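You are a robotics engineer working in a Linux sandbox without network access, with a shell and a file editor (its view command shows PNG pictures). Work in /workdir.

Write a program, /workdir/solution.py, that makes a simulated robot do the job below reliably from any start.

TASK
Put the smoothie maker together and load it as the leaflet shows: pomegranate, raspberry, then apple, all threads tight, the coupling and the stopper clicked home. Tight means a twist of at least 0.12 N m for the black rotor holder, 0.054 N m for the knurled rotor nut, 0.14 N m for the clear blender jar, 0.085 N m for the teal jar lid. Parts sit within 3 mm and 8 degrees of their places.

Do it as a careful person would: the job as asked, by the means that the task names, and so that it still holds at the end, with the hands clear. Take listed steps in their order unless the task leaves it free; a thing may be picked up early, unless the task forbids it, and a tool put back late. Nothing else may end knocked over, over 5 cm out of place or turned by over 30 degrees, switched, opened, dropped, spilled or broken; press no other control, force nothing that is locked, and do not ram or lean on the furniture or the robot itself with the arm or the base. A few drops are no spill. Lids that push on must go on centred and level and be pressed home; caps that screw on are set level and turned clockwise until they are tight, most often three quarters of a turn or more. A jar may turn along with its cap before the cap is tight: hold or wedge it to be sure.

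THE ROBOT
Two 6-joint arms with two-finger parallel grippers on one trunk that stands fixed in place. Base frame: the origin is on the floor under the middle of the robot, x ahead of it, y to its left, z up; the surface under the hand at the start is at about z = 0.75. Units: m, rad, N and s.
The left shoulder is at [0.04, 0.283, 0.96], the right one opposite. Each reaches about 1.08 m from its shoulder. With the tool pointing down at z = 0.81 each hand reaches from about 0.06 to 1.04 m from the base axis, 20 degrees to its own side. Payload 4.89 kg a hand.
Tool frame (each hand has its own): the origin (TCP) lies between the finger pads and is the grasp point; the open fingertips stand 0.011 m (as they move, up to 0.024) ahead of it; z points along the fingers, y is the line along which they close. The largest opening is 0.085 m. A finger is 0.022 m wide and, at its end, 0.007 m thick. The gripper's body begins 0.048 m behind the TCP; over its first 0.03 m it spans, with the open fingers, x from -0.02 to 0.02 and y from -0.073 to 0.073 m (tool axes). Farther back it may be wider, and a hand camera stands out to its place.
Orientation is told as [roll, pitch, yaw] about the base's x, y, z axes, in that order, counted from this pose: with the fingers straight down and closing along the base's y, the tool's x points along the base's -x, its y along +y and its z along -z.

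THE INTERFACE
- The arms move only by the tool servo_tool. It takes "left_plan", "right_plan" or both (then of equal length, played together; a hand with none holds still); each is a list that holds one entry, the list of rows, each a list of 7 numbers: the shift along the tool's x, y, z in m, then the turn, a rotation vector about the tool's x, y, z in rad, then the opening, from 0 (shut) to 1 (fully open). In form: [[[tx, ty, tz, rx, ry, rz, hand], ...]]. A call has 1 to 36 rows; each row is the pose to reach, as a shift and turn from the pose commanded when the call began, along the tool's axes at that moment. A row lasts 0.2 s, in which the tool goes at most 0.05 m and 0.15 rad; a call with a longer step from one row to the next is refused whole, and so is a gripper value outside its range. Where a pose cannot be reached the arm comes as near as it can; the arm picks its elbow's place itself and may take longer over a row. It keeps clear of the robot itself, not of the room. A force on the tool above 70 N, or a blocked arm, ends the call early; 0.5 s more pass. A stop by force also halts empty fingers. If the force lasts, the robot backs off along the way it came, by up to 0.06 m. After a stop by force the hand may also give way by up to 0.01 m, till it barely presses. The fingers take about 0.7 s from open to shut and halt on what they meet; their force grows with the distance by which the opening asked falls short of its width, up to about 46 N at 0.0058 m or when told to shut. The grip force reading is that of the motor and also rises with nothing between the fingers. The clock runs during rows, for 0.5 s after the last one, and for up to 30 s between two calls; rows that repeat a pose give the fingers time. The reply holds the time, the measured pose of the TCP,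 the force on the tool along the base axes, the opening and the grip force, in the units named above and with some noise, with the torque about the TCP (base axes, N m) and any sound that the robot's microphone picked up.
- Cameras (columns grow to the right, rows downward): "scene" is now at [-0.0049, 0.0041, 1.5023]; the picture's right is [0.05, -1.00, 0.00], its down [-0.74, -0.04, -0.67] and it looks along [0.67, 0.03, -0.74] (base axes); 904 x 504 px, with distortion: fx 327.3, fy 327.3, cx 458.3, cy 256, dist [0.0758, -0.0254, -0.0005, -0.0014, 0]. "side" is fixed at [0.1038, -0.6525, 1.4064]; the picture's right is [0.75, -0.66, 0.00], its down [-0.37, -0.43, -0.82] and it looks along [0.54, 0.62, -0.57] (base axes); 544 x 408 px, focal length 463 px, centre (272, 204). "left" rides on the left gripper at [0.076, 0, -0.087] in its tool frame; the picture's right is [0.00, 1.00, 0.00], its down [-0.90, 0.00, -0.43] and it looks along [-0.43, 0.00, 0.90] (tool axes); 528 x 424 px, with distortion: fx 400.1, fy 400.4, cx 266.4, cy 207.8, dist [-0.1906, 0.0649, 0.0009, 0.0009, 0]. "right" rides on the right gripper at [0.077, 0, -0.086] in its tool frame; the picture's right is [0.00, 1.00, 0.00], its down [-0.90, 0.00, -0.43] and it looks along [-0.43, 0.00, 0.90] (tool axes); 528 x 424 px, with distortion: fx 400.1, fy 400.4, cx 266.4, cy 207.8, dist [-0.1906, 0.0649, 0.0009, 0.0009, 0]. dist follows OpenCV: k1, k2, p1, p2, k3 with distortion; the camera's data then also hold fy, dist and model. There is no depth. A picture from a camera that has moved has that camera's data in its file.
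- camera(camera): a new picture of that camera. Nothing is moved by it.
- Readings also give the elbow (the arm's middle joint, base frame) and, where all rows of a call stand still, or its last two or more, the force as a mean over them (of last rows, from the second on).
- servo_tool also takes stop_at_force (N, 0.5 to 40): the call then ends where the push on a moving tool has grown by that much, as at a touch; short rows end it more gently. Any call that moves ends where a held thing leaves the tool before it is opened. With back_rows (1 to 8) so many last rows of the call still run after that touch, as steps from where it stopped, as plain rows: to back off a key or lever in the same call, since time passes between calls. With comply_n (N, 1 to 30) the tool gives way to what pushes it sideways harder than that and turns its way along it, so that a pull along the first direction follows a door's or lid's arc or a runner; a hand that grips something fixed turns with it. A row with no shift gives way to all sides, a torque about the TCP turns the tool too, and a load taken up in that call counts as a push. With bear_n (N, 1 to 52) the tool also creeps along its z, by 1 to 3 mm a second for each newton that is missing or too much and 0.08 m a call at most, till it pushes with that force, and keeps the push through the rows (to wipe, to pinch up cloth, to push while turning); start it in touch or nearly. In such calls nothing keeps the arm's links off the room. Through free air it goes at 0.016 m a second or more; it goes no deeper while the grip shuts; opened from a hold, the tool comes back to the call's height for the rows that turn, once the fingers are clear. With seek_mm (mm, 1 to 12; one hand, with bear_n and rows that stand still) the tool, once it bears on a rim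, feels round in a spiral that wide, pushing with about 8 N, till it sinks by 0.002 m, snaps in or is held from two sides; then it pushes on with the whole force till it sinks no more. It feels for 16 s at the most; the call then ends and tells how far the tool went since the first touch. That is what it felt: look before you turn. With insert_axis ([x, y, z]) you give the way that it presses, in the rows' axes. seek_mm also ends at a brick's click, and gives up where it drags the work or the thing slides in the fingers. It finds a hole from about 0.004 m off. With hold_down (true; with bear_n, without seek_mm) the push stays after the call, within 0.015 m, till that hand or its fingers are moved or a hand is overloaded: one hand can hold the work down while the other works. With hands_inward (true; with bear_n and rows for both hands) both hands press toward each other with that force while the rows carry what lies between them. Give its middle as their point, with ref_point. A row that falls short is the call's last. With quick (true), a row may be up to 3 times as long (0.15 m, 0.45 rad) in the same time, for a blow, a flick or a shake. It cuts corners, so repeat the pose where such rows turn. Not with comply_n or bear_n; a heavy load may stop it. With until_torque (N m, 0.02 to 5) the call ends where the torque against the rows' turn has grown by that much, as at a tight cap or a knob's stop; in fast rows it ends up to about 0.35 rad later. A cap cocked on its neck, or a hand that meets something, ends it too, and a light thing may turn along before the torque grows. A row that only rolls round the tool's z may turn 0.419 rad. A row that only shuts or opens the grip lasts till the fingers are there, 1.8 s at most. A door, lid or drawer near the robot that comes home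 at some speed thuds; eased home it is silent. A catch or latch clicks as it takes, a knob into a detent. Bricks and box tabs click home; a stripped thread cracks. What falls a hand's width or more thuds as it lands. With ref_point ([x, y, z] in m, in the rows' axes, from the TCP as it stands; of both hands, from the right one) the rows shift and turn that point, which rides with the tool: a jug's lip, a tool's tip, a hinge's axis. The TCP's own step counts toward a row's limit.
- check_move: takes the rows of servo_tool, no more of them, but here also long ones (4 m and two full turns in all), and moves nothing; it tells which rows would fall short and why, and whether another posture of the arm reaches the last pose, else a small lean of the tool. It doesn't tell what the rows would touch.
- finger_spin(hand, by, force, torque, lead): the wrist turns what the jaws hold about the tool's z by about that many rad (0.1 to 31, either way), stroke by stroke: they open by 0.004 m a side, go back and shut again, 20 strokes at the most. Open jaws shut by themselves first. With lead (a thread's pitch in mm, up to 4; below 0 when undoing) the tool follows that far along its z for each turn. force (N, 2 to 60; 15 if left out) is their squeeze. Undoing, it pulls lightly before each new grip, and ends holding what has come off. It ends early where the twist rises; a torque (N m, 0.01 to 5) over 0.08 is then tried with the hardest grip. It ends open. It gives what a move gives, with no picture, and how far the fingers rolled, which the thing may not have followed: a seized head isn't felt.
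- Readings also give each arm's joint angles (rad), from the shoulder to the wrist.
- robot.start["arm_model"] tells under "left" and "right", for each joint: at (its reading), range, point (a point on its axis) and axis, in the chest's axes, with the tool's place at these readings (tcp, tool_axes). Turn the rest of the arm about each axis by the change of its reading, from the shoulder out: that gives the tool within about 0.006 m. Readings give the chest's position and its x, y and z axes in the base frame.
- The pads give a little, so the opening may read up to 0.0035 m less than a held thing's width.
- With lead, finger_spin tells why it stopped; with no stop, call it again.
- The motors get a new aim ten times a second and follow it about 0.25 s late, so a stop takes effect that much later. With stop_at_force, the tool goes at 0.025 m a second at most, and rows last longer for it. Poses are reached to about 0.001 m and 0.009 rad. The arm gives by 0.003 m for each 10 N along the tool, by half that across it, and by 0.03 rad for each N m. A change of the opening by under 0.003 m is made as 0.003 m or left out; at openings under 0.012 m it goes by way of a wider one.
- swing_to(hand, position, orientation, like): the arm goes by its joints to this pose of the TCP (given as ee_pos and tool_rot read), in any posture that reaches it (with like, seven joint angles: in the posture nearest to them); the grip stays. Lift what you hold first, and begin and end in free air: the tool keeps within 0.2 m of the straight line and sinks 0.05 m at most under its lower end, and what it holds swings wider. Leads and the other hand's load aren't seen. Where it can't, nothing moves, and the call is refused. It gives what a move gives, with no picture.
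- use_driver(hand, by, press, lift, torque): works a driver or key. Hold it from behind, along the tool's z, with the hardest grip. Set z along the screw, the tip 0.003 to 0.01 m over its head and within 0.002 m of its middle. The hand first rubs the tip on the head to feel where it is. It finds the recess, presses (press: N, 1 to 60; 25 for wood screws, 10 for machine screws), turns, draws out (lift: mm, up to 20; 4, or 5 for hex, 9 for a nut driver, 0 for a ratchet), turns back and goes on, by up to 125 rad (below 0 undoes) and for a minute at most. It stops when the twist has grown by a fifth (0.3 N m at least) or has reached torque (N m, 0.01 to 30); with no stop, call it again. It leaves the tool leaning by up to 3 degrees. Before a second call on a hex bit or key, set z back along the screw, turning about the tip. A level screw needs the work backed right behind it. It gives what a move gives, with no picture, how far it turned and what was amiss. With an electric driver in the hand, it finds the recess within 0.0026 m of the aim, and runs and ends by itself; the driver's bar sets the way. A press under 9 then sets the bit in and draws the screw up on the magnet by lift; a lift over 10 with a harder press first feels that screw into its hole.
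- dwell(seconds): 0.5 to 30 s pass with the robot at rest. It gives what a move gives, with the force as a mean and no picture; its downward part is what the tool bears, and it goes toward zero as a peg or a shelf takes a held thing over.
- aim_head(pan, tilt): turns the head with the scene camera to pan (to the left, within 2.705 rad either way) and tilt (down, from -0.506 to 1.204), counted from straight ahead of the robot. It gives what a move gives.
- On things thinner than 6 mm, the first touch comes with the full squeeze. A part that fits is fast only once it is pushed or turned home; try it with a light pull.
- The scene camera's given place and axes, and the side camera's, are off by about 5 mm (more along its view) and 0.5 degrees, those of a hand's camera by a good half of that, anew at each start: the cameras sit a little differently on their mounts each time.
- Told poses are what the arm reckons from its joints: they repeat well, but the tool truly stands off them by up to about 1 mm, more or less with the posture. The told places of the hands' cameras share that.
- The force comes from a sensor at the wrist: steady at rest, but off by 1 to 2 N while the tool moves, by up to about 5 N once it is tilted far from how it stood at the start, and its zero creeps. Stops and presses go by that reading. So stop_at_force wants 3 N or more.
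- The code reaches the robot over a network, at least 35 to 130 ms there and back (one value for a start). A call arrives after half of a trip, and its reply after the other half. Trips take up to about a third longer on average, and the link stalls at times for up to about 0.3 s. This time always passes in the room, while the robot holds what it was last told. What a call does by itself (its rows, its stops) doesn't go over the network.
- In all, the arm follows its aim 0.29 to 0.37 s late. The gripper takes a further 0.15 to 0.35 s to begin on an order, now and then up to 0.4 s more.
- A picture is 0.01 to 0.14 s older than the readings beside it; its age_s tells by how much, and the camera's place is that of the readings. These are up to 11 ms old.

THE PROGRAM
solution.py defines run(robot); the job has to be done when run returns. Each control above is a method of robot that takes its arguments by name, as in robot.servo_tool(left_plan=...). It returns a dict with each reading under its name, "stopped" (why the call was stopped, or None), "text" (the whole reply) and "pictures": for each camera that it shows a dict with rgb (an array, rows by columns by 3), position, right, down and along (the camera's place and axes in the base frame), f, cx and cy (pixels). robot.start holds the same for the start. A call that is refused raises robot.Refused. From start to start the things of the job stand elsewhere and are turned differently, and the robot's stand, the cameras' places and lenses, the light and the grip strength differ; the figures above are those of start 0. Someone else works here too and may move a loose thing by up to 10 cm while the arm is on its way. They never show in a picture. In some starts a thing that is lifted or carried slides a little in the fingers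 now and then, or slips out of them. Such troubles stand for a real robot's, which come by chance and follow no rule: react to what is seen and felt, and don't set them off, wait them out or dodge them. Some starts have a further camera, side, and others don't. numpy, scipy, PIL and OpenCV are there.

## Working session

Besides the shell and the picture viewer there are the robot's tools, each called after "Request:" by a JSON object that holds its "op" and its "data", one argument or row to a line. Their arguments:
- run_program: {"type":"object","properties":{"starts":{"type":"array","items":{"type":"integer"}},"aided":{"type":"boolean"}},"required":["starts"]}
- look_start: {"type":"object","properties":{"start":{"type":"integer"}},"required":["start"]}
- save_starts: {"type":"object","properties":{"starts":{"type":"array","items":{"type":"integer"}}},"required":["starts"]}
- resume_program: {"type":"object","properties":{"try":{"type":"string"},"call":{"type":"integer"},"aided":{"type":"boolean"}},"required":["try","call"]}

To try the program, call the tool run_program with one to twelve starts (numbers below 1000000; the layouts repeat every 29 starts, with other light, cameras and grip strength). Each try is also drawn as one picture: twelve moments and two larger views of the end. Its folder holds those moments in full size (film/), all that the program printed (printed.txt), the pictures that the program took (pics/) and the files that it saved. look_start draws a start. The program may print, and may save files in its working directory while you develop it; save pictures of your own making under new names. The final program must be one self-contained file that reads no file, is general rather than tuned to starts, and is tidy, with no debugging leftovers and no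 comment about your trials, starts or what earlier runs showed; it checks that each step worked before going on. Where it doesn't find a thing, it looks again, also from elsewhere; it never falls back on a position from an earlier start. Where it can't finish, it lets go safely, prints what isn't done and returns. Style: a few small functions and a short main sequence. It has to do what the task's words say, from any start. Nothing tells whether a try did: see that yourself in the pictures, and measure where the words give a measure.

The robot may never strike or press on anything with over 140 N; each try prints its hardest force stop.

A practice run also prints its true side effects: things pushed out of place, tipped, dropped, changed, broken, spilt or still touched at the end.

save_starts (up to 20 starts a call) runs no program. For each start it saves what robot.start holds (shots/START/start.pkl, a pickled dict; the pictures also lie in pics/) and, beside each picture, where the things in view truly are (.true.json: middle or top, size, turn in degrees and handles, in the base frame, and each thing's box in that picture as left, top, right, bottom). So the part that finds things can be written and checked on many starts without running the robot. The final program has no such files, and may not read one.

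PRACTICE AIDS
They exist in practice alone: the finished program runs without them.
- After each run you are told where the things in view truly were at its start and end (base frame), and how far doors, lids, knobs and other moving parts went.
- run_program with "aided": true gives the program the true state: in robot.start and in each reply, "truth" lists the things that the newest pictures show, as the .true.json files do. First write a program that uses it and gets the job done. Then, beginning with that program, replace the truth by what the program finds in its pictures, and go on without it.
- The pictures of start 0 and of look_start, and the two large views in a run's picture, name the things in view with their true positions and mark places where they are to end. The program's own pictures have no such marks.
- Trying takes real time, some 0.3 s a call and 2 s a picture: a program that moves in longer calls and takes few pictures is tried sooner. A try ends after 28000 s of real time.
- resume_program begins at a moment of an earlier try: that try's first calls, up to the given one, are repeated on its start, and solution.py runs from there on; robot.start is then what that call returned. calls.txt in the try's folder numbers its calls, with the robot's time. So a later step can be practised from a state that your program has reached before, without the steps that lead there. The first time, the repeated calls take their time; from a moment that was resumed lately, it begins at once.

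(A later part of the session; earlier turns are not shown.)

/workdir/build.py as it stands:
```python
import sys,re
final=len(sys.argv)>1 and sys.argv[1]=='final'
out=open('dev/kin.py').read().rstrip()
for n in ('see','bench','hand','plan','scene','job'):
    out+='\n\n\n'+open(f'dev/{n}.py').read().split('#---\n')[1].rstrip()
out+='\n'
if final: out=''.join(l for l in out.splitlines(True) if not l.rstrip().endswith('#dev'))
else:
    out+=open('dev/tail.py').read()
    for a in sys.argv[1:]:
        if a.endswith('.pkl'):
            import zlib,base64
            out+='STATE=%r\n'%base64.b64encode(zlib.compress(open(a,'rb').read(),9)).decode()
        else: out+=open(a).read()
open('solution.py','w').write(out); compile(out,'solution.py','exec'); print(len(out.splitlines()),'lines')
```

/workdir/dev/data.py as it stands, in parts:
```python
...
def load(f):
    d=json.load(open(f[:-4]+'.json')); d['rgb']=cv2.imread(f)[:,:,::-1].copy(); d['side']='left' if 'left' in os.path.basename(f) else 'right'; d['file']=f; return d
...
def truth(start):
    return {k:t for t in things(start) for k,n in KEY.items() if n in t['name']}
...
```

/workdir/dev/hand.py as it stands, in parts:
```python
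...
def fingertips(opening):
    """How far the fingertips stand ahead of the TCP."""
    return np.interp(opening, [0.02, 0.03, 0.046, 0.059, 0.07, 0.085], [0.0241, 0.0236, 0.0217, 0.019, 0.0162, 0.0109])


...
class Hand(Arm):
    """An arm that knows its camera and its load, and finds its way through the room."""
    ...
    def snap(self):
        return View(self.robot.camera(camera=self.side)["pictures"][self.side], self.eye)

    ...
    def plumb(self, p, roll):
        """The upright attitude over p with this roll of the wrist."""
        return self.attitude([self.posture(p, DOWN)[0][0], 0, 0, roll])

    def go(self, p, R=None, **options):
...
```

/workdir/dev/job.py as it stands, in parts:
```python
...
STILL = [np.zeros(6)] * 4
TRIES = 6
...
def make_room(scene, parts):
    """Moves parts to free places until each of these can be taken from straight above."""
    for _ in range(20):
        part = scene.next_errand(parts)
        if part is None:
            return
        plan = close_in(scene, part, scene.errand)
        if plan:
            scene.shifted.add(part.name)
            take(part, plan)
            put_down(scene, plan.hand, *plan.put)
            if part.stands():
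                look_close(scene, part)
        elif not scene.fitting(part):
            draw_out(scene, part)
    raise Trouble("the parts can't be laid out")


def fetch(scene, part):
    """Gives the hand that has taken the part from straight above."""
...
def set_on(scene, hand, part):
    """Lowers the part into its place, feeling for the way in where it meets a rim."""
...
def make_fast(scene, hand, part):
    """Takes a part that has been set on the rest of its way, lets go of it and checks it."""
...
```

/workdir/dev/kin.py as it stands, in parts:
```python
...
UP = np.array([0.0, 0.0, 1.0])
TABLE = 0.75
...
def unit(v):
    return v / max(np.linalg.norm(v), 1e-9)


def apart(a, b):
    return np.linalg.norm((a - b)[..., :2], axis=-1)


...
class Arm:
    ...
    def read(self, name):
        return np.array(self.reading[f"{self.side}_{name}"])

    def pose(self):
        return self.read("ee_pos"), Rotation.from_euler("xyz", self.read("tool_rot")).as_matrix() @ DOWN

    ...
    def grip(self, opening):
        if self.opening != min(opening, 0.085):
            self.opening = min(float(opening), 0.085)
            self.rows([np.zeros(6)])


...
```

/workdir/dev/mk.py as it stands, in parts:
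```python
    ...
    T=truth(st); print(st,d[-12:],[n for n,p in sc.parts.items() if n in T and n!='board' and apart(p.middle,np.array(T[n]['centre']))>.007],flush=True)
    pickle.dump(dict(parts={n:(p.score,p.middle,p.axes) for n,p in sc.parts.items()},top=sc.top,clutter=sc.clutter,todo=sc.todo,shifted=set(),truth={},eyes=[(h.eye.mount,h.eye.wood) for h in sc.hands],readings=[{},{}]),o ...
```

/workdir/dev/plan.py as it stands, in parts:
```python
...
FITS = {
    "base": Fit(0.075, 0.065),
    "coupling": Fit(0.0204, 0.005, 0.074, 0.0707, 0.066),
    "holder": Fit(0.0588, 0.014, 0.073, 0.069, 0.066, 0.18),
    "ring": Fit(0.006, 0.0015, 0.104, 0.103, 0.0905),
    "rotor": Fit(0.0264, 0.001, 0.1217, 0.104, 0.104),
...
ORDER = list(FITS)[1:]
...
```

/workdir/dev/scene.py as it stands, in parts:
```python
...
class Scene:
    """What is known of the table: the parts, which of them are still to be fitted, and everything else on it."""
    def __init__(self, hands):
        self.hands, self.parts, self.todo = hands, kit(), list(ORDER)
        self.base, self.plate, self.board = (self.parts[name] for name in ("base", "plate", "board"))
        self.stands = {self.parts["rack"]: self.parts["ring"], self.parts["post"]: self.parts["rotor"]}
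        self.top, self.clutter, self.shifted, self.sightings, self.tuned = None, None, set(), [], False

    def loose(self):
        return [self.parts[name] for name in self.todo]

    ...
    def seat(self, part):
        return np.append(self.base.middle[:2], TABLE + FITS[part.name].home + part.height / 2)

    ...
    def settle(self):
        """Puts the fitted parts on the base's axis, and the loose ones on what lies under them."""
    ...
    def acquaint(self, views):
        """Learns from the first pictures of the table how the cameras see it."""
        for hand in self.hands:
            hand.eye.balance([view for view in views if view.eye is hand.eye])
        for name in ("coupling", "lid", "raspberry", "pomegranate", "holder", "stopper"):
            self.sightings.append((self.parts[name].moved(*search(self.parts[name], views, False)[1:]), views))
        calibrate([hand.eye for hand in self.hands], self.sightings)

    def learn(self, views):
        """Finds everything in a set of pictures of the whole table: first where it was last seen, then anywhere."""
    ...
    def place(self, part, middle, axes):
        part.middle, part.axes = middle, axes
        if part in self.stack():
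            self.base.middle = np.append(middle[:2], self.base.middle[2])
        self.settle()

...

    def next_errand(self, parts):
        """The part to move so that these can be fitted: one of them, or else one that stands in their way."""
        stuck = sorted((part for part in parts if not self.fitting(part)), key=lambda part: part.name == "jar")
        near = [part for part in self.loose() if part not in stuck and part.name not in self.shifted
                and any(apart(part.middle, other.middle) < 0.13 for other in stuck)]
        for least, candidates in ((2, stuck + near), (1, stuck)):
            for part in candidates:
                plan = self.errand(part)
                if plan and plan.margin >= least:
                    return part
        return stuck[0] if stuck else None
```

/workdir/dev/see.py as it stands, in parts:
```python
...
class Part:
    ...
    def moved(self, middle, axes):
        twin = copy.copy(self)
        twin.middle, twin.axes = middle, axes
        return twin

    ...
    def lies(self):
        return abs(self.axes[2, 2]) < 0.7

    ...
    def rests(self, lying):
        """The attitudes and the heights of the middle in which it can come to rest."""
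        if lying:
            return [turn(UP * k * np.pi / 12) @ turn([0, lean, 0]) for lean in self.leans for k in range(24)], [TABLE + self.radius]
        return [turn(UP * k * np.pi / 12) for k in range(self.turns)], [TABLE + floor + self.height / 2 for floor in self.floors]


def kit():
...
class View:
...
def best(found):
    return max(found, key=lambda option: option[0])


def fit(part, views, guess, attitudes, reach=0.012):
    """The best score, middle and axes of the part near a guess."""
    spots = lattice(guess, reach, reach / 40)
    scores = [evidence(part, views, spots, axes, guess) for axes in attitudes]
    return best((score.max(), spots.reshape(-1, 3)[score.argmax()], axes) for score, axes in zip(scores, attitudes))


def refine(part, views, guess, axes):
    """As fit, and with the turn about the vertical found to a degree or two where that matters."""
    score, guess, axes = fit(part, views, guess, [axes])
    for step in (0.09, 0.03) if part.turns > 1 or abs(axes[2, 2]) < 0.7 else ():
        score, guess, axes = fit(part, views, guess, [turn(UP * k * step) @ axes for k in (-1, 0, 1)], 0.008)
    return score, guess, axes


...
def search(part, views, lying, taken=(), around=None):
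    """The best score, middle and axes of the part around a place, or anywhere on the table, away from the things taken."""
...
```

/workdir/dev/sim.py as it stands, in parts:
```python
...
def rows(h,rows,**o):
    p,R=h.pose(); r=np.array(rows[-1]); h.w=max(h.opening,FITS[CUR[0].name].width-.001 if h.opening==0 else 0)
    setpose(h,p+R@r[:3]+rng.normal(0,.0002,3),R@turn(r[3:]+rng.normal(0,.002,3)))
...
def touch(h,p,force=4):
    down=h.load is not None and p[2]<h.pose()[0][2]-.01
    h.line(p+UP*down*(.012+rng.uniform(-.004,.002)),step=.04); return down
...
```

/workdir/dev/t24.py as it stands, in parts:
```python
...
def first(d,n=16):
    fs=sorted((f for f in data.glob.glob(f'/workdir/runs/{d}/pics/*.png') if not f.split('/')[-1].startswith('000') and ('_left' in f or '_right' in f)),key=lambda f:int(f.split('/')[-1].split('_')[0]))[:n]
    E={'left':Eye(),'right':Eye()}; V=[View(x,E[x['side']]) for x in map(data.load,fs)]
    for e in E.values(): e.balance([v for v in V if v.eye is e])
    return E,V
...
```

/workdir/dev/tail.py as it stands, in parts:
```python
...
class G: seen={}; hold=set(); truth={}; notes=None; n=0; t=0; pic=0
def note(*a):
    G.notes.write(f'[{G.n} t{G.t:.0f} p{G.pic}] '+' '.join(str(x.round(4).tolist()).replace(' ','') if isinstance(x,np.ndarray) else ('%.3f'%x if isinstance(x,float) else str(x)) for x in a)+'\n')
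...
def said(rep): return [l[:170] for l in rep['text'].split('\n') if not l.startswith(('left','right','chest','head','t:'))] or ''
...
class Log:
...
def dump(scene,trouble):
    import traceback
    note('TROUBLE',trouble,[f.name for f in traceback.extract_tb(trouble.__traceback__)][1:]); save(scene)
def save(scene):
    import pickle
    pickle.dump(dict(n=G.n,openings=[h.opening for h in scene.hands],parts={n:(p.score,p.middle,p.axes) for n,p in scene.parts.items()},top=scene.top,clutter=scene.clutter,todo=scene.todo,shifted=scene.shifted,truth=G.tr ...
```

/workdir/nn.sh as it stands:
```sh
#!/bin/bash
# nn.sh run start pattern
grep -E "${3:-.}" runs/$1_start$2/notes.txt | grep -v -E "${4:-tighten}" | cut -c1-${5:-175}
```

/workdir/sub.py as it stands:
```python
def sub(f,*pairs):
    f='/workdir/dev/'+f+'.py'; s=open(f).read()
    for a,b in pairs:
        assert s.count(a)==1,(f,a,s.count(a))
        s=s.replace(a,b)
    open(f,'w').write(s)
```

```bash
cd /workdir/dev; cat data.py | head -30; cat > t30.py <<'E'
import sys; sys.path.insert(0,'/workdir/dev')
from t24 import *
B={312:(.646,.136),313:(.797,.007),314:(.801,-.02),315:(.649,-.061),316:(.739,-.083),318:(.82,-.063),319:(.799,-.034),320:(.808,-.04),321:(.817,-.052),322:(.765,-.001),323:(.823,.059)}
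import json
for s,b in B.items():
    d=f'081_start{s}'; E,V=first(d); b=np.array([*b,0.]); K=kit()
    fs=sorted((f for f in data.glob.glob(f'/workdir/runs/{d}/pics/*t.png') if not f.split('/')[-1].startswith('000')),key=lambda f:int(f.split('/')[-1].split('_')[0]))[22:]
    names=['pomegranate','raspberry','apple']; out=''
    for f in fs:
        x=data.load(f); pos=np.array(x['position'])
        if not names: break
        part=K[names[0]]; seat=b+UP*(TABLE+FITS[part.name].home+.013)
        if abs(np.linalg.norm(pos-seat)-(0.2+TABLE+.2175-seat[2]))<.004 and apart(pos,b)<.1 and abs(x['along']@unit(seat-pos)-.9905)<.004:
            v=View(x,E[x['side']]); names.pop(0)
            st=fit(part,[v],seat,part.rests(False)[0]); ly=fit(part,[v],seat+UP*.01,part.rests(True)[0])
            out+=' %s(%s) %.2f %.2f a%.0f'%(part.name[:4],f.split('/')[-1][:4],st[0],ly[0],1000*apart(pos,b))
    print(s,out,flush=True)
E
python3 t30.py; cat > t31.py <<'E'
import sys; sys.path.insert(0,'/workdir/dev')
from t24 import *
d='081_start317'; E,V=first(d); hs=[Hand(Fake,k) for k in E]
for h in hs: h.eye=E[h.side]
sc=Scene(hs); sc.acquaint(V); ring=sc.parts['ring']; print('first',search(ring,V,False)[:2])
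fs=[f for f in data.glob.glob(f'/workdir/runs/{d}/pics/*t.png') if 400<=int(f.split('/')[-1].split('_')[0])<=447]
W=[View(x,E[x['side']]) for x in map(data.load,fs)]
r=sc.parts['raspberry'].moved(np.array([.734,-.313,.763]),np.eye(3)); a=sc.parts['apple'].moved(np.array([.62,-.159,.763]),np.eye(3)); p=sc.parts['pomegranate'].moved(np.array([.916,-.323,.763]),np.eye(3))
for t in ([],[r],[r,a],[r,a,p]): print(len(t),search(ring,W,False,t)[:2])
print(refine(a,W,a.middle,a.axes)[:2])
E
python3 t31.py
```

```text
import json,glob,cv2,numpy as np,pickle,os,re
KEY={'base':'motor base','ring':'sealing ring','rotor':'steel rotor','pomegranate':'pomegranate puck','raspberry':'raspberry puck','apple':'apple puck','coupling':'coupling','holder':'holder','nut':'rotor nut','jar':'blender jar','lid':'jar lid','stopper':'stopper','plate':'white plate','board':'drying board'}
def load(f):
    d=json.load(open(f[:-4]+'.json')); d['rgb']=cv2.imread(f)[:,:,::-1].copy(); d['side']='left' if 'left' in os.path.basename(f) else 'right'; d['file']=f; return d
def pics(run): return [load(f) for f in sorted(glob.glob(run+'/pics/*.png')) if not os.path.basename(f).startswith('000') and ('left' in os.path.basename(f) or 'right' in os.path.basename(f))]
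def things(start):
    T={}
    for f in glob.glob(f'/workdir/shots/{start%29}/pics/*.true.json'):
        d=json.load(open(f)); d=d if isinstance(d,list) else d['things']
        for t in d: T[(t['name'],tuple(t['centre']))]=t
    return list(T.values())
def truth(start):
    return {k:t for t in things(start) for k,n in KEY.items() if n in t['name']}
def proj(d,P):
    q=(P-np.array(d['position']))@np.array([d['right'],d['down'],d['along']]).T
    x,y=q[:,0]/q[:,2],q[:,1]/q[:,2]; r=x*x+y*y; k=d['dist']; s=1+k[0]*r+k[1]*r*r
    return np.c_[d['cx']+d['f']*(x*s+2*k[2]*x*y+k[3]*(r+2*x*x)), d['cy']+d['fy']*(y*s+k[2]*(r+2*y*y)+2*k[3]*x*y)]
312  pome(1151) 0.84 0.57 a3 rasp(1185) 0.89 0.57 a4 appl(1217) 0.76 0.55 a3
313  pome(990_) 0.86 0.58 a1 rasp(1027) 0.89 0.57 a1 appl(1060) 0.73 0.54 a1
314  pome(768_) 0.82 0.54 a3 rasp(805_) 0.89 0.57 a3 appl(843_) 0.76 0.55 a3
315  pome(731_) 0.48 0.59 a2 rasp(769_) 0.75 0.54 a1 appl(812_) 0.59 0.53 a1
316  pome(677_) 0.80 0.55 a4 rasp(715_) 0.87 0.58 a4 appl(753_) 0.74 0.58 a3
318  pome(705_) 0.83 0.55 a3 rasp(743_) 0.88 0.56 a3 appl(775_) 0.71 0.56 a1
319  pome(961_) 0.85 0.56 a1 rasp(994_) 0.89 0.58 a3 appl(1032) 0.73 0.54 a3
320  pome(732_) 0.82 0.56 a6 rasp(770_) 0.88 0.57 a6 appl(808_) 0.77 0.58 a5
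321  pome(721_) 0.82 0.54 a3 rasp(756_) 0.89 0.57 a2 appl(794_) 0.75 0.56 a3
322  pome(714_) 0.82 0.54 a4 rasp(747_) 0.89 0.57 a4 appl(784_) 0.76 0.56 a3
323  pome(695_) 0.81 0.56 a2 rasp(733_) 0.87 0.57 a3 appl(771_) 0.70 0.55 a2
first (np.float64(0.4389394074678421), array([0.8837, 0.1335, 0.7685]))
0 (np.float64(0.07711373817394762), array([ 0.6212, -0.1604,  0.7525]))
1 (np.float64(0.07711373817394762), array([ 0.6212, -0.1604,  0.7525]))
2 (np.float64(0.04243095671163725), array([ 0.8985, -0.5404,  0.7685]))
3 (np.float64(0.04243095671163725), array([ 0.8985, -0.5404,  0.7685]))
(np.float64(0.4547407127478544), array([ 0.6197, -0.1608,  0.763 ]))
```

```bash
cd /workdir; grep -E "set jar|tight\?|loose|DONE jar" runs/071_start308/notes.txt | tail -8 | cut -c1-170; cat > dev/x14.py <<'E'

def run(robot):
    robot = Log(robot); hand = Hand(robot, "right"); other = Hand(robot, "left")
    def see(tag):
        hand.snap(); robot.camera(camera="scene"); note("SEE", tag, [(k[:4], G.truth[k]["centre"], G.truth[k]["yaw"], G.truth[k]["tilt"]) for k in ("base", "holder", "jar", "pomegranate") if k in G.truth], hand.read("ft_force"))
    see("start")
    c = np.array([0.649, -0.0605, TABLE + 0.0955 + 0.097 + fingertips(0.0588)]); R = hand.plumb(c, -0.5)
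    hand.grip(0.073); hand.go(c + UP * 0.07, R); hand.touch(c); hand.grip(0)
    hand.reading = robot.finger_spin(hand="right", by=-14, force=45, torque=0.5, lead=-3); note("SPIN", said(hand.reading), hand.reading["stopped"], hand.pose()[0] - c, hand.read("gripper_width"))
    see("spun")
    hand.opening = 0.0; hand.rows(STILL)
    note("lift", hand.touch(hand.pose()[0] + UP * 0.1, 10)); see("lifted")
    robot.dwell(seconds=3); see("later")
E
python3 build.py dev/x14.py
```

```text
[823 t1523 p124]   tight? [0.077,0.127,0.207,0.217,0.217,0.207] [0.177,0.137] -2.090 0.962
[826 t1527 p124]   tight? [0.077,0.127,0.207,0.217,0.217,0.207,0.197] [0.167,0.147] -2.110 0.962
[829 t1530 p124]   tight? [0.077,0.127,0.207,0.217,0.217,0.207,0.197,0.467] [0.377,0.307] -2.120 0.962
[842 t1549 p124] DONE jar
[987 t1813 p147]   loose [0.0267,0.0167,0.0267] 0.030 0.992 [2.8,-2.8,7.6]
[991 t1823 p147]   loose [0.0267,0.0267,0.0267] -2.340 0.991 [2.9,-3.7,6.2]
[1012 t1856 p147]   tight? [0.057,0.047,0.067,0.067,0.087,0.077,0.097,0.107,0.097,0.107,0.117,0.117,0.117,0.147] [0.097,0.077] -0.190 0.989
[1015 t1860 p147]   tight? [0.057,0.047,0.067,0.067,0.087,0.077,0.097,0.107,0.097,0.107,0.117,0.117,0.117,0.147,0.157] [0.127,0.097] -0.220 0.989
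1497 lines
```

Request:
{"op": "resume_program", "data": {
  "try": "081_start315",
  "call": 677,
  "aided": true
}}

```text
start 315: the program ran to its end; ended at 1352 s after 17 calls; force stops 0; side effects: mb jar is still touched; picture: runs/094_start315/film.png
truly, at the start (base frame, m): white motor base middle [0.649, -0.06, 0.788], turned -105.0 degrees; pink sealing ring middle [0.675, 0.186, 0.768], turned -104.0 degrees; steel rotor middle [0.764, 0.164, 0.771], turned -104.0 degrees; frozen pomegranate puck middle [0.772, -0.208, 0.77], turned -169.0 degrees; frozen raspberry puck middle [0.525, -0.287, 0.763], turned 100.0 degrees; frozen apple puck middle [0.778, 0.062, 0.763], turned 15.0 degrees; orange drive coupling middle [0.516, -0.056, 0.757], turned -139.0 degrees; black rotor holder middle [0.438, 0.058, 0.777], turned 106.0 degrees; knurled rotor nut middle [0.525, 0.034, 0.756], turned 35.0 degrees; clear blender jar middle [0.941, 0.142, 0.779], turned -134.0 degrees; teal jar lid middle [0.513, -0.144, 0.76], turned 72.0 degrees; white stopper middle [0.82, -0.117, 0.759], turned 37.0 degrees; red bottle cap middle [0.58, -0.395, 0.758], turned -90.0 degrees; small drying board middle [0.717, 0.175, 0.76], turned -104.0 degrees; pink bottle cap middle [0.645, -0.395, 0.758], turned -90.0 degrees; pomegranate shot bottle middle [0.72, -0.395, 0.79], turned -90.0 degrees
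truly, at the end (base frame, m): white motor base middle [0.649, -0.06, 0.788], turned -105.0 degrees; pink sealing ring middle [0.649, -0.06, 0.95], turned -72.0 degrees; steel rotor middle [0.649, -0.061, 0.966], turned -114.0 degrees; frozen pomegranate puck middle [0.65, -0.06, 1.007], turned 7.0 degrees; frozen raspberry puck middle [0.525, -0.287, 0.763], turned 100.0 degrees; frozen apple puck middle [0.778, 0.062, 0.763], turned 15.0 degrees; orange drive coupling middle [0.649, -0.06, 0.823], turned -86.0 degrees; black rotor holder middle [0.649, -0.06, 0.951], turned -15.0 degrees; knurled rotor nut middle [0.649, -0.06, 0.978], turned 85.0 degrees; clear blender jar middle [0.649, -0.06, 1.013], turned 5.0 degrees; teal jar lid middle [0.513, -0.144, 0.76], turned 72.0 degrees; white stopper middle [0.82, -0.117, 0.759], turned 37.0 degrees; long white plate middle [0.723, -0.208, 0.753], turned -87.0 degrees; small drying board middle [0.715, 0.176, 0.76], turned -104.0 degrees; smoothie maker leaflet middle [0.967, -0.186, 0.883], turned -89.0 degrees; pomegranate shot bottle middle [0.72, -0.395, 0.79], turned -90.0 degrees
```

```bash
cd /workdir; ./nn.sh 094 315 "SEE|SPIN|lift|>>" xx 700
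```

```text
[2 t0 p2] SEE start [('base', [0.649, -0.06, 0.788], -105.0, 0), ('hold', [0.649, -0.06, 0.844], -14.0, 0), ('jar', [0.649, -0.06, 0.906], 5.0, 0), ('pome', [0.648, -0.059, 0.9], 11.0, 90)] [0.4,-1.1,0.7]
[7 t1338 p2] >> ['fingers rolled: -6.283', 'strokes: 3', 'stopped: it has come off its thread and is still held']
[7 t1338 p2] SPIN ['fingers rolled: -6.283', 'strokes: 3', 'stopped: it has come off its thread and is still held'] it has come off its thread and is still held [0.0004,0.0009,0.0083] 0.058
[9 t1338 p4] SEE spun [('base', [0.649, -0.06, 0.788], -105.0, 0), ('hold', [0.649, -0.06, 0.851], -15.0, 0), ('jar', [0.649, -0.06, 0.914], 5.0, 0), ('pome', [0.649, -0.06, 0.908], 9.0, 90)] [0.6,-1.0,-2.4]
[12 t1348 p4] lift False
[14 t1348 p6] SEE lifted [('base', [0.649, -0.06, 0.788], -105.0, 0), ('hold', [0.649, -0.06, 0.951], -15.0, 0), ('jar', [0.649, -0.06, 1.013], 5.0, 0), ('pome', [0.65, -0.06, 1.007], 7.0, 90)] [0.9,-1.3,-2.4]
[17 t1352 p8] SEE later [('base', [0.649, -0.06, 0.788], -105.0, 0), ('hold', [0.649, -0.06, 0.951], -15.0, 0), ('jar', [0.649, -0.06, 1.013], 5.0, 0), ('pome', [0.65, -0.06, 1.007], 7.0, 90)] [0.9,-1.3,-2.4]
```

```bash
cd /workdir; cat > /tmp/e.py <<'E'
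from sub import sub
sub('hand',('''    """A step did not go as it should."""
''','''    """A step did not go as it should."""


class Impasse(Trouble):
    """A trouble that trying again would not mend."""
'''))
sub('job',('''    """Whether the part is seen from above to lie in its place."""''','''    """Whether the part is seen from above to lie flat in its place."""'''),
('''    return score > 0.25 and apart(middle, part.middle) < 0.008
''','''    if part.leans and fit(part, [view], part.middle + UP * 0.01, part.rests(True)[0])[0] > max(score, 0.4):
        raise Impasse(f"the {part.name} has landed on its edge, out of the fingers' reach")
    return score > 0.25 and apart(middle, part.middle) < 0.008
'''),
('''            troubles[scene.todo[0]] += 1
''','''            troubles[scene.todo[0]] += TRIES if isinstance(trouble, Impasse) else 1
'''))
sub('scene',('''        """Finds everything in a set of pictures of the whole table: first where it was last seen, then anywhere."""''',
'''        """Finds everything in pictures of the whole table: first where it was last seen, then anywhere; the ring also round others."""'''),
('''            score, part.middle, part.axes = best(search(part, views, lying, taken + [self.plate] * part.lone, around)
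                                                 for lying in {False, may_lie})
''','''            others = [] if part is ring and part.score else taken + [self.plate] * part.lone
            score, part.middle, part.axes = best(search(part, views, lying, others, around) for lying in {False, may_lie})
'''),
('''            if score < max(0.4 * part.score, 0.15):
''','''            if score < (0.06 if part.score else 0.15):
'''))
E
PYTHONPATH=. python3 /tmp/e.py; cd dev; cat ld.py; cat > t32.py <<'E'
import sys,pickle; sys.path.insert(0,'/workdir/dev')
from t24 import *
d='081_start317'; E,V=first(d); hs=[Hand(Fake,k) for k in E]
for h in hs: h.eye=E[h.side]
sc=Scene(hs); sc.acquaint(V); sc.learn(V)
sc.todo=ORDER[2:]; sc.settle(); sc.parts['ring'].fallen=True
for n,m in dict(rotor=(.641,-.261,.755),apple=(.62,-.159,.763),jar=(.741,.119,.811)).items(): sc.parts[n].middle=np.array(m); sc.parts[n].axes=np.eye(3)
sc.shifted={'ring','rotor','apple','jar'}
fs=[f for f in data.glob.glob(f'/workdir/runs/{d}/pics/*t.png') if 400<=int(f.split('/')[-1].split('_')[0])<=447]
sc.learn([View(x,E[x['side']]) for x in map(data.load,fs)])
for p in sc.parts.values(): print(p.name,p.middle.round(3),p.lies())
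pickle.dump(dict(n=0,openings=[.085,.085],parts={n:(p.score,p.middle,p.axes) for n,p in sc.parts.items()},top=sc.top,clutter=sc.clutter,todo=sc.todo,shifted=sc.shifted,truth={},eyes=[(h.eye.mount,h.eye.wood) for h in sc.hands]),open('/workdir/v/s317.pkl','wb'))
E
python3 t32.py; cd ..; grep -n camera runs/081_start317/calls.txt | awk 'NR>=75 && NR<=110' | cut -d: -f2 | awk '{printf "%s ",$1}'; cat > dev/x15.py <<'E'

def go_on(scene):
    for part in scene.loose()[:1]:
        hand = fetch(scene, part); set_on(scene, hand, part); make_fast(scene, hand, part)
    scene.todo.clear()
E
python3 build.py v/s317.pkl dev/x15.py
```

```text
import sys,pickle,types,importlib.util
sys.path.insert(0,'/workdir/dev')
from job import *
import builtins,scene as _s,job as _j
class Fake:
    start={}
def load(f):
    d=pickle.load(open(f,'rb')); hs=[Hand(Fake,s) for s in ('left','right')]; sc=Scene(hs)
    for h,e,r in zip(hs,d['eyes'],d['readings']): h.eye.mount,h.eye.wood=e; h.reading=r
    for n,(s,m,a) in d['parts'].items(): sc.parts[n].score,sc.parts[n].middle,sc.parts[n].axes=s,m,a
    for st,p in sc.stands.items():
        if st.middle is None and p.middle is not None: st.middle=np.append(p.middle[:2],TABLE+st.height/2)
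    sc.top,sc.clutter,sc.todo,sc.shifted=d['top'],d['clutter'],d['todo'],d['shifted']; return sc,d['truth']
def draw(sc,f='/workdir/v/b.png'):
    H=sc.heights(); im=cv2.applyColorMap(np.uint8(np.clip(H/0.12,0,1)**0.5*255),cv2.COLORMAP_JET); im[~sc.top]//=2
    cv2.imwrite(f,cv2.resize(im[130:520,130:670][::-1,::-1],None,fx=1.6,fy=1.6,interpolation=0))
base [ 0.677 -0.019  0.788] False
coupling [ 0.677 -0.019  0.823] False
holder [ 0.677 -0.019  0.844] False
ring [ 0.621 -0.16   0.752] False
rotor [ 0.641 -0.261  0.755] False
nut [0.782 0.215 0.756] False
jar [0.741 0.119 0.811] False
pomegranate [ 0.915 -0.326  0.763] False
raspberry [ 0.733 -0.316  0.763] False
apple [ 0.62  -0.159  0.763] False
lid [0.597 0.13  0.76 ] False
stopper [ 0.856 -0.338  0.759] False
plate [ 0.824 -0.208  0.754] False
board [0.927 0.119 0.754] False
rack [0.884 0.134 0.761] False
post [0.971 0.105 0.758] False
357 359 361 364 366 368 370 372 374 376 378 382 384 386 388 390 392 394 396 398 400 402 411 413 415 418 420 422 424 426 428 430 432 435 437 439 1496 lines
```

Request:
{"op": "resume_program", "data": {
  "try": "081_start317",
  "call": 406,
  "aided": true
}}

```text
start 317: the program ran to its end; ended at 1246 s after 273 calls; force stops 0; side effects: none; picture: runs/095_start317/film.png
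truly, at the start (base frame, m): white motor base middle [0.676, -0.019, 0.788], turned 167.0 degrees; pink sealing ring middle [0.883, 0.134, 0.768], turned -108.0 degrees; steel rotor middle [0.97, 0.105, 0.771], turned -108.0 degrees; frozen pomegranate puck middle [0.916, -0.323, 0.763], turned -83.0 degrees; frozen raspberry puck middle [0.734, -0.313, 0.763], turned 61.0 degrees; frozen apple puck middle [0.709, -0.193, 0.77], turned 110.0 degrees; orange drive coupling middle [0.728, -0.123, 0.757], turned -159.0 degrees; black rotor holder middle [0.832, -0.054, 0.777], turned -93.0 degrees; knurled rotor nut middle [0.781, 0.215, 0.756], turned -172.0 degrees; clear blender jar middle [0.938, -0.061, 0.779], turned 83.0 degrees; teal jar lid middle [0.597, 0.13, 0.76], turned 14.0 degrees; white stopper middle [0.857, -0.336, 0.759], turned 179.0 degrees; red bottle cap middle [0.73, -0.395, 0.758], turned -90.0 degrees; pink bottle cap middle [0.73, -0.465, 0.758], turned -90.0 degrees; pink bottle cap middle [0.795, -0.395, 0.758], turned -90.0 degrees; yellow bottle cap middle [0.73, -0.535, 0.758], turned -90.0 degrees
truly, at the end (base frame, m): white motor base middle [0.676, -0.019, 0.788], turned 166.0 degrees; pink sealing ring middle [0.622, -0.16, 0.752], turned -151.0 degrees; steel rotor middle [0.641, -0.261, 0.755], turned -109.0 degrees; frozen pomegranate puck middle [0.916, -0.323, 0.763], turned -83.0 degrees; frozen raspberry puck middle [0.734, -0.313, 0.763], turned 61.0 degrees; frozen apple puck middle [0.62, -0.159, 0.763], turned 110.0 degrees; orange drive coupling middle [0.676, -0.019, 0.823], turned -91.0 degrees; black rotor holder middle [0.676, -0.019, 0.844], turned 162.0 degrees; knurled rotor nut middle [0.781, 0.215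, 0.756], turned -172.0 degrees; clear blender jar middle [0.741, 0.119, 0.811], turned 178.0 degrees; teal jar lid middle [0.597, 0.13, 0.76], turned 14.0 degrees; white stopper middle [0.857, -0.336, 0.759], turned 179.0 degrees
Trouble: there is no way to take the ring
Trouble: there is no way to take the ring
Trouble: there is no way to take the ring
Trouble: there is no way to take the ring
Trouble: there is no way to take the ring
Trouble: there is no way to take the ring
Not done: ring, rotor, nut, jar, pomegranate, raspberry, apple, lid, stopper
```

```bash
cd /workdir; ./nn.sh 095 317 . xx 170 | head -40
```

```text
[2 t776 p0] TROUBLE there is no way to take the ring ['assemble', 'go_on', 'fetch', 'make_room', 'draw_out']
[55 t857 p22] again lid 0.61 0.61
[55 t857 p22] again raspberry 0.68 0.62
[55 t857 p22] again pomegranate 0.59 0.60
[55 t857 p22] again apple 0.51 0.46
[55 t857 p22] again ring 0.44 0.08
[55 t857 p22] again stopper 0.55 0.53
[55 t857 p22] again jar 0.44 0.49
[55 t857 p22] again nut 0.56 0.54
[55 t857 p22] again rotor 0.36 0.29
[55 t857 p22] sought ring 0.08 False [0.6212,-0.1607,0.7525] e[-0.8,-0.7,0.5] 0
[55 t857 p22] survey base 0.69 e[1.4,-1.7,0.0] coup 0.61 e[1.4,-1.7,0.0] hold 0.54 e[1.4,-1.7,-0.5] ring 0.44 e[-0.8,-0.7,0.5] roto 0.36 e[0.0,0.0,0.0] nut 0.56 e[0.8,0.1
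[55 t857 p22] TROUBLE there is no way to take the ring ['assemble', 'prepare', 'make_room', 'draw_out']
[108 t950 p44] again lid 0.61 0.61
[108 t950 p44] again raspberry 0.68 0.62
[108 t950 p44] again pomegranate 0.59 0.60
[108 t950 p44] again apple 0.51 0.46
[108 t950 p44] again ring 0.44 0.08
[108 t950 p44] again stopper 0.55 0.54
[108 t950 p44] again jar 0.44 0.49
[108 t950 p44] again nut 0.56 0.54
[108 t950 p44] again rotor 0.36 0.29
[108 t950 p44] sought ring 0.08 False [0.6212,-0.1607,0.7525] e[-0.8,-0.7,0.5] 0
[108 t950 p44] survey base 0.69 e[1.7,-1.7,0.0] coup 0.61 e[1.7,-1.7,0.0] hold 0.54 e[1.7,-1.7,-0.5] ring 0.44 e[-0.8,-0.7,0.5] roto 0.36 e[0.0,0.0,0.0] nut 0.56 e[0.8,0.
[108 t950 p44] TROUBLE there is no way to take the ring ['assemble', 'prepare', 'make_room', 'draw_out']
[161 t1044 p66] again lid 0.61 0.60
[161 t1044 p66] again raspberry 0.68 0.62
[161 t1044 p66] again pomegranate 0.59 0.60
[161 t1044 p66] again apple 0.51 0.46
[161 t1044 p66] again ring 0.44 0.07
[161 t1044 p66] again stopper 0.55 0.53
[161 t1044 p66] again jar 0.44 0.48
[161 t1044 p66] again nut 0.56 0.54
[161 t1044 p66] again rotor 0.36 0.29
[161 t1044 p66] sought ring 0.07 False [0.6212,-0.1607,0.7525] e[-0.8,-0.7,0.5] 0
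[161 t1044 p66] survey base 0.69 e[1.4,-1.7,0.0] coup 0.61 e[1.4,-1.7,0.0] hold 0.54 e[1.4,-1.7,-0.5] ring 0.44 e[-0.8,-0.7,0.5] roto 0.36 e[0.0,0.0,0.0] nut 0.56 e[0.8,0
[161 t1044 p66] TROUBLE there is no way to take the ring ['assemble', 'prepare', 'make_room', 'draw_out']
[214 t1136 p88] again lid 0.61 0.61
[214 t1136 p88] again raspberry 0.68 0.63
[214 t1136 p88] again pomegranate 0.59 0.60
```

```bash
cd /workdir; cat > /tmp/e.py <<'E'
from sub import sub
sub('scene',('''        self.top, self.clutter, self.shifted, self.sightings, self.tuned = None, None, set(), [], False
''','''        self.top, self.clutter, self.sightings, self.tuned = None, None, [], False
'''),
('''    def next_errand(self, parts):
        """The part to move so that these can be fitted: one of them, or else one that stands in their way."""''',
'''    def next_errand(self, parts, moved):
        """The part to move so that these can be fitted: one of them, or else one in their way that has not just been moved."""'''),
('''if part not in stuck and part.name not in self.shifted
                and any(''','''if part not in stuck + moved
                and any('''))
sub('job',('''    for _ in range(20):
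        part = scene.next_errand(parts)
''','''    moved = []
    for _ in range(20):
        part = scene.next_errand(parts, moved)
'''),('''            scene.shifted.add(part.name)
''','''            moved.append(part)
'''))
sub('tail',("shifted=scene.shifted,","shifted=set(),"))
E
PYTHONPATH=. python3 /tmp/e.py; python3 build.py v/s317.pkl dev/x15.py
```

```text
1497 lines
```

Request:
{"op": "resume_program", "data": {
  "try": "081_start317",
  "call": 406,
  "aided": true
}}

```text
start 317: the program ran to its end; ended at 1013 s after 162 calls; force stops 0; side effects: none; picture: runs/096_start317/film.png
truly, at the start (base frame, m): white motor base middle [0.676, -0.019, 0.788], turned 167.0 degrees; pink sealing ring middle [0.883, 0.134, 0.768], turned -108.0 degrees; steel rotor middle [0.97, 0.105, 0.771], turned -108.0 degrees; frozen pomegranate puck middle [0.916, -0.323, 0.763], turned -83.0 degrees; frozen raspberry puck middle [0.734, -0.313, 0.763], turned 61.0 degrees; frozen apple puck middle [0.709, -0.193, 0.77], turned 110.0 degrees; orange drive coupling middle [0.728, -0.123, 0.757], turned -159.0 degrees; black rotor holder middle [0.832, -0.054, 0.777], turned -93.0 degrees; knurled rotor nut middle [0.781, 0.215, 0.756], turned -172.0 degrees; clear blender jar middle [0.938, -0.061, 0.779], turned 83.0 degrees; teal jar lid middle [0.597, 0.13, 0.76], turned 14.0 degrees; white stopper middle [0.857, -0.336, 0.759], turned 179.0 degrees; red bottle cap middle [0.73, -0.395, 0.758], turned -90.0 degrees; pink bottle cap middle [0.73, -0.465, 0.758], turned -90.0 degrees; pink bottle cap middle [0.795, -0.395, 0.758], turned -90.0 degrees; yellow bottle cap middle [0.73, -0.535, 0.758], turned -90.0 degrees
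truly, at the end (base frame, m): white motor base middle [0.676, -0.019, 0.788], turned 166.0 degrees; pink sealing ring middle [0.676, -0.019, 0.843], turned -88.0 degrees; steel rotor middle [0.641, -0.26, 0.755], turned -110.0 degrees; frozen pomegranate puck middle [0.916, -0.323, 0.763], turned -83.0 degrees; frozen raspberry puck middle [0.734, -0.313, 0.763], turned 61.0 degrees; frozen apple puck middle [0.64, -0.358, 0.763], turned 110.0 degrees; black rotor holder middle [0.676, -0.019, 0.844], turned 162.0 degrees; knurled rotor nut middle [0.781, 0.215, 0.756], turned -172.0 degrees; clear blender jar middle [0.741, 0.119, 0.811], turned 178.0 degrees; teal jar lid middle [0.597, 0.13, 0.76], turned 14.0 degrees; white stopper middle [0.857, -0.336, 0.759], turned 179.0 degrees
The smoothie maker is put together and loaded.
```

```bash
cd /workdir; ./nn.sh 096 317 . "again" 150 | head -30
```

```text
[5 t784 p1] locate rotor was 0.36 near 0.34 far 0.57 e[-0.9,-1.3,0.0] moved [-0.9,-1.3,0.0]
[9 t791 p2] hover rotor right m 4 tilt 0.000 score 0.50 [0.0,0.0,0.0] e[-0.9,-1.3,0.0]
[12 t798 p2] gripped rotor 0.026 [0.3,0.5,0.6]
[18 t803 p4] held 0.0 rotor true [-0.0,-0.1,-0.6] tilt 0 w 0.026
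[19 t806 p4] put rotor [0.4,-0.1,0.5]
[26 t816 p5] locate apple was 0.51 near 0.78 far 0.78 e[0.0,-2.7,0.0] moved [0.0,-2.7,0.0]
[30 t821 p6] hover apple right m 4 tilt 0.000 score 0.67 [-1.2,1.5,0.0] e[-1.2,-1.2,0.0]
[33 t826 p6] MOVED ring [-2.0,0.0,0.0] tilt 0 last seen 32 at [0.62, -0.16, 0.752]
[33 t828 p6] gripped apple 0.0461 [-0.5,-0.2,0.1]
[39 t834 p8] held 0.0 apple true [-1.8,-0.6,0.2] tilt 0 w 0.0461
[40 t837 p8] put apple [-0.1,0.3,0.2]
[47 t846 p9] locate ring was 0.44 near 0.50 far 0.50 e[-1.2,-2.2,0.5] moved [-2.4,-1.8,0.0]
[51 t851 p10] hover ring right m 4 tilt 0.000 score 0.46 [0.0,0.3,0.0] e[-1.2,-1.9,0.5]
[54 t858 p10] gripped ring 0.006 [-0.2,-0.1,0.1]
[60 t864 p12] locate holder was 0.54 near 0.45 far 0.45 e[2.0,-3.2,-0.5] moved [0.6,-2.7,0.0]
[62 t866 p13] held 1.0 ring true [0.3,-0.1,-0.1] tilt 0 w 0.006
[73 t880 p13] set ring right foot 0.1031 [0.4,0.2] [-0.6,-0.3,0.9] -0.030
[80 t894 p13] axis 0.0585 1.200 [-3.6,0.2,1.9]
[87 t907 p13] axis 0.0585 1.600 [0.8,5.7,2.2]
[97 t920 p13] probe ring 0.0123 0.0096 [0.6,3.3,3.1] 
[99 t922 p14] level 0.51 [-0.2588,0.9659,-0.0] 13 e[-0.3,-0.4,-7.0]
[110 t935 p15]   pinch 0.0 [-0.2,0.7,2.5] [-0.1,1.4,6.4] 13
[116 t941 p15] >> ['stopped in row 1 (right hand): the held thing left the tool; the commanded pose is now the measured one']
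[119 t943 p16]   down 0.0 [-0.2,-0.6,-1.3] [0.2,0.7,1.0] 0
[126 t956 p16] axis 0.0585 0.000 [-0.1,0.2,1.1]
[133 t969 p16] axis 0.0585 0.000 [-0.7,0.7,0.8]
[145 t986 p16] probe ring -0.0005 -0.0006 [-0.6,-0.3,5.5] 
[155 t1002 p16] probe ring -0.0007 -0.0007 [-0.9,-0.1,5.4] 
[156 t1003 p16] DONE ring
```

```bash
cd /workdir; python3 build.py final; awk 'length>140{print FILENAME": "FNR": "length}' solution.py; grep -n -E "note\(|open\(|G\.|truth|pickle|shifted" solution.py; cp solution.py final_097.py; mkdir -p dev_bak10; cp dev/{kin,see,bench,hand,plan,scene,job}.py dev_bak10/; cd dev; (timeout 400 python3 sim.py n 2 0 1 10 11 12 14 16 19 2 20 21 > /tmp/s1.txt 2>&1 &); timeout 400 python3 sim.py n 2 23 24 26 28 3 4 5 6 7 8 9 > /tmp/s2.txt 2>&1; sleep 10; cat /tmp/s1.txt /tmp/s2.txt | cut -c1-150
```

```text
1394 lines
293:        """By how many pixels the edges round these pixels have shifted in a later picture."""
424:        shifted = places + values[6 * len(eyes):].reshape(-1, 3)
425:        return np.concatenate([x] + [(view.project(shifted[k]) - pixel) / 0.7 for k, view, pixel in marks])
0 8s ring:l30/4 roto:l0/4 jar:l37/4 ...........
1 13s base:r0/4 coup:l10/4 ring:l30/4 roto:l0/4 appl:r0/4 jar:r36/4 ...........
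10 12s ring:l30/4 pome:r0/4 jar:l10/4 jar:r37/3 ...........
11 12s coup:l10/4 ring:l30/4 roto:l0/4 pome:r0/4 jar:r40/3 ...........
12 15s ring:l30/4 roto:l0/4 appl:r10/3 jar:l29/4 jar:r37/4 roto:r10/4 ...........
14 18s ring:l30/4 roto:l0/4 nut:l45/4 rasp:r0/4 appl:r10/3 lid:l0/4 jar:r10/4 roto:l0/3 ...........
16 14s ring:l30/4 pome:r0/4 rasp:l0/4 appl:r0/4 lid:l10/4 jar:l36/4 ...........
19 13s hold:l0/4 ring:l30/4 roto:l0/4 nut:r10/3 appl:r0/4 jar:l40/4 ...........
2 12s base:r0/4 ring:l30/4 roto:l0/4 rasp:r0/4 appl:l0/4 jar:l36/4 ...........
20 10s ring:l30/4 pome:r0/4 jar:r36/4 ...........
21 12s hold:l36/4 ring:l30/4 pome:r0/4 stop:r10/4 jar:l36/4 ...........
23 13s base:r0/4 ring:l30/4 rasp:r19/4 jar:l30/4 jar:l36/4 ..........stop:l0/4 .
24 15s base:r0/4 coup:l10/3 hold:l10/4 ring:l30/4 roto:l0/4 nut:r10/2 rasp:l0/4 jar:l36/4 ...........
26 9s ring:l30/4 roto:l10/4 jar:l40/4 ...........
28 14s base:r0/4 ring:l30/4 roto:l0/4 appl:r0/4 lid:l0/4 jar:r36/4 ...........
3 11s ring:l30/4 appl:r0/4 jar:r36/3 ...........
4 11s base:l0/4 ring:l30/4 pome:r0/4 rasp:r0/4 jar:r46/2 ...........
5 13s base:r0/4 ring:l30/4 roto:l0/4 nut:r10/4 pome:r0/4 rasp:r0/4 jar:l36/4 ...........
6 15s coup:l10/4 ring:l30/4 rasp:r0/4 appl:r0/4 stop:r10/4 jar:l36/4 ...........
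7 12s hold:l10/4 ring:l30/4 roto:l28/4 rasp:r19/4 jar:l36/4 ...........
8 12s coup:l10/4 ring:l30/4 roto:l19/4 pome:r0/4 rasp:r0/4 jar:l40/4 ...........
9 16s ring:l30/4 pome:r0/4 rasp:r0/4 appl:l0/4 jar:l21/3 jar:l37/4 ...........
```

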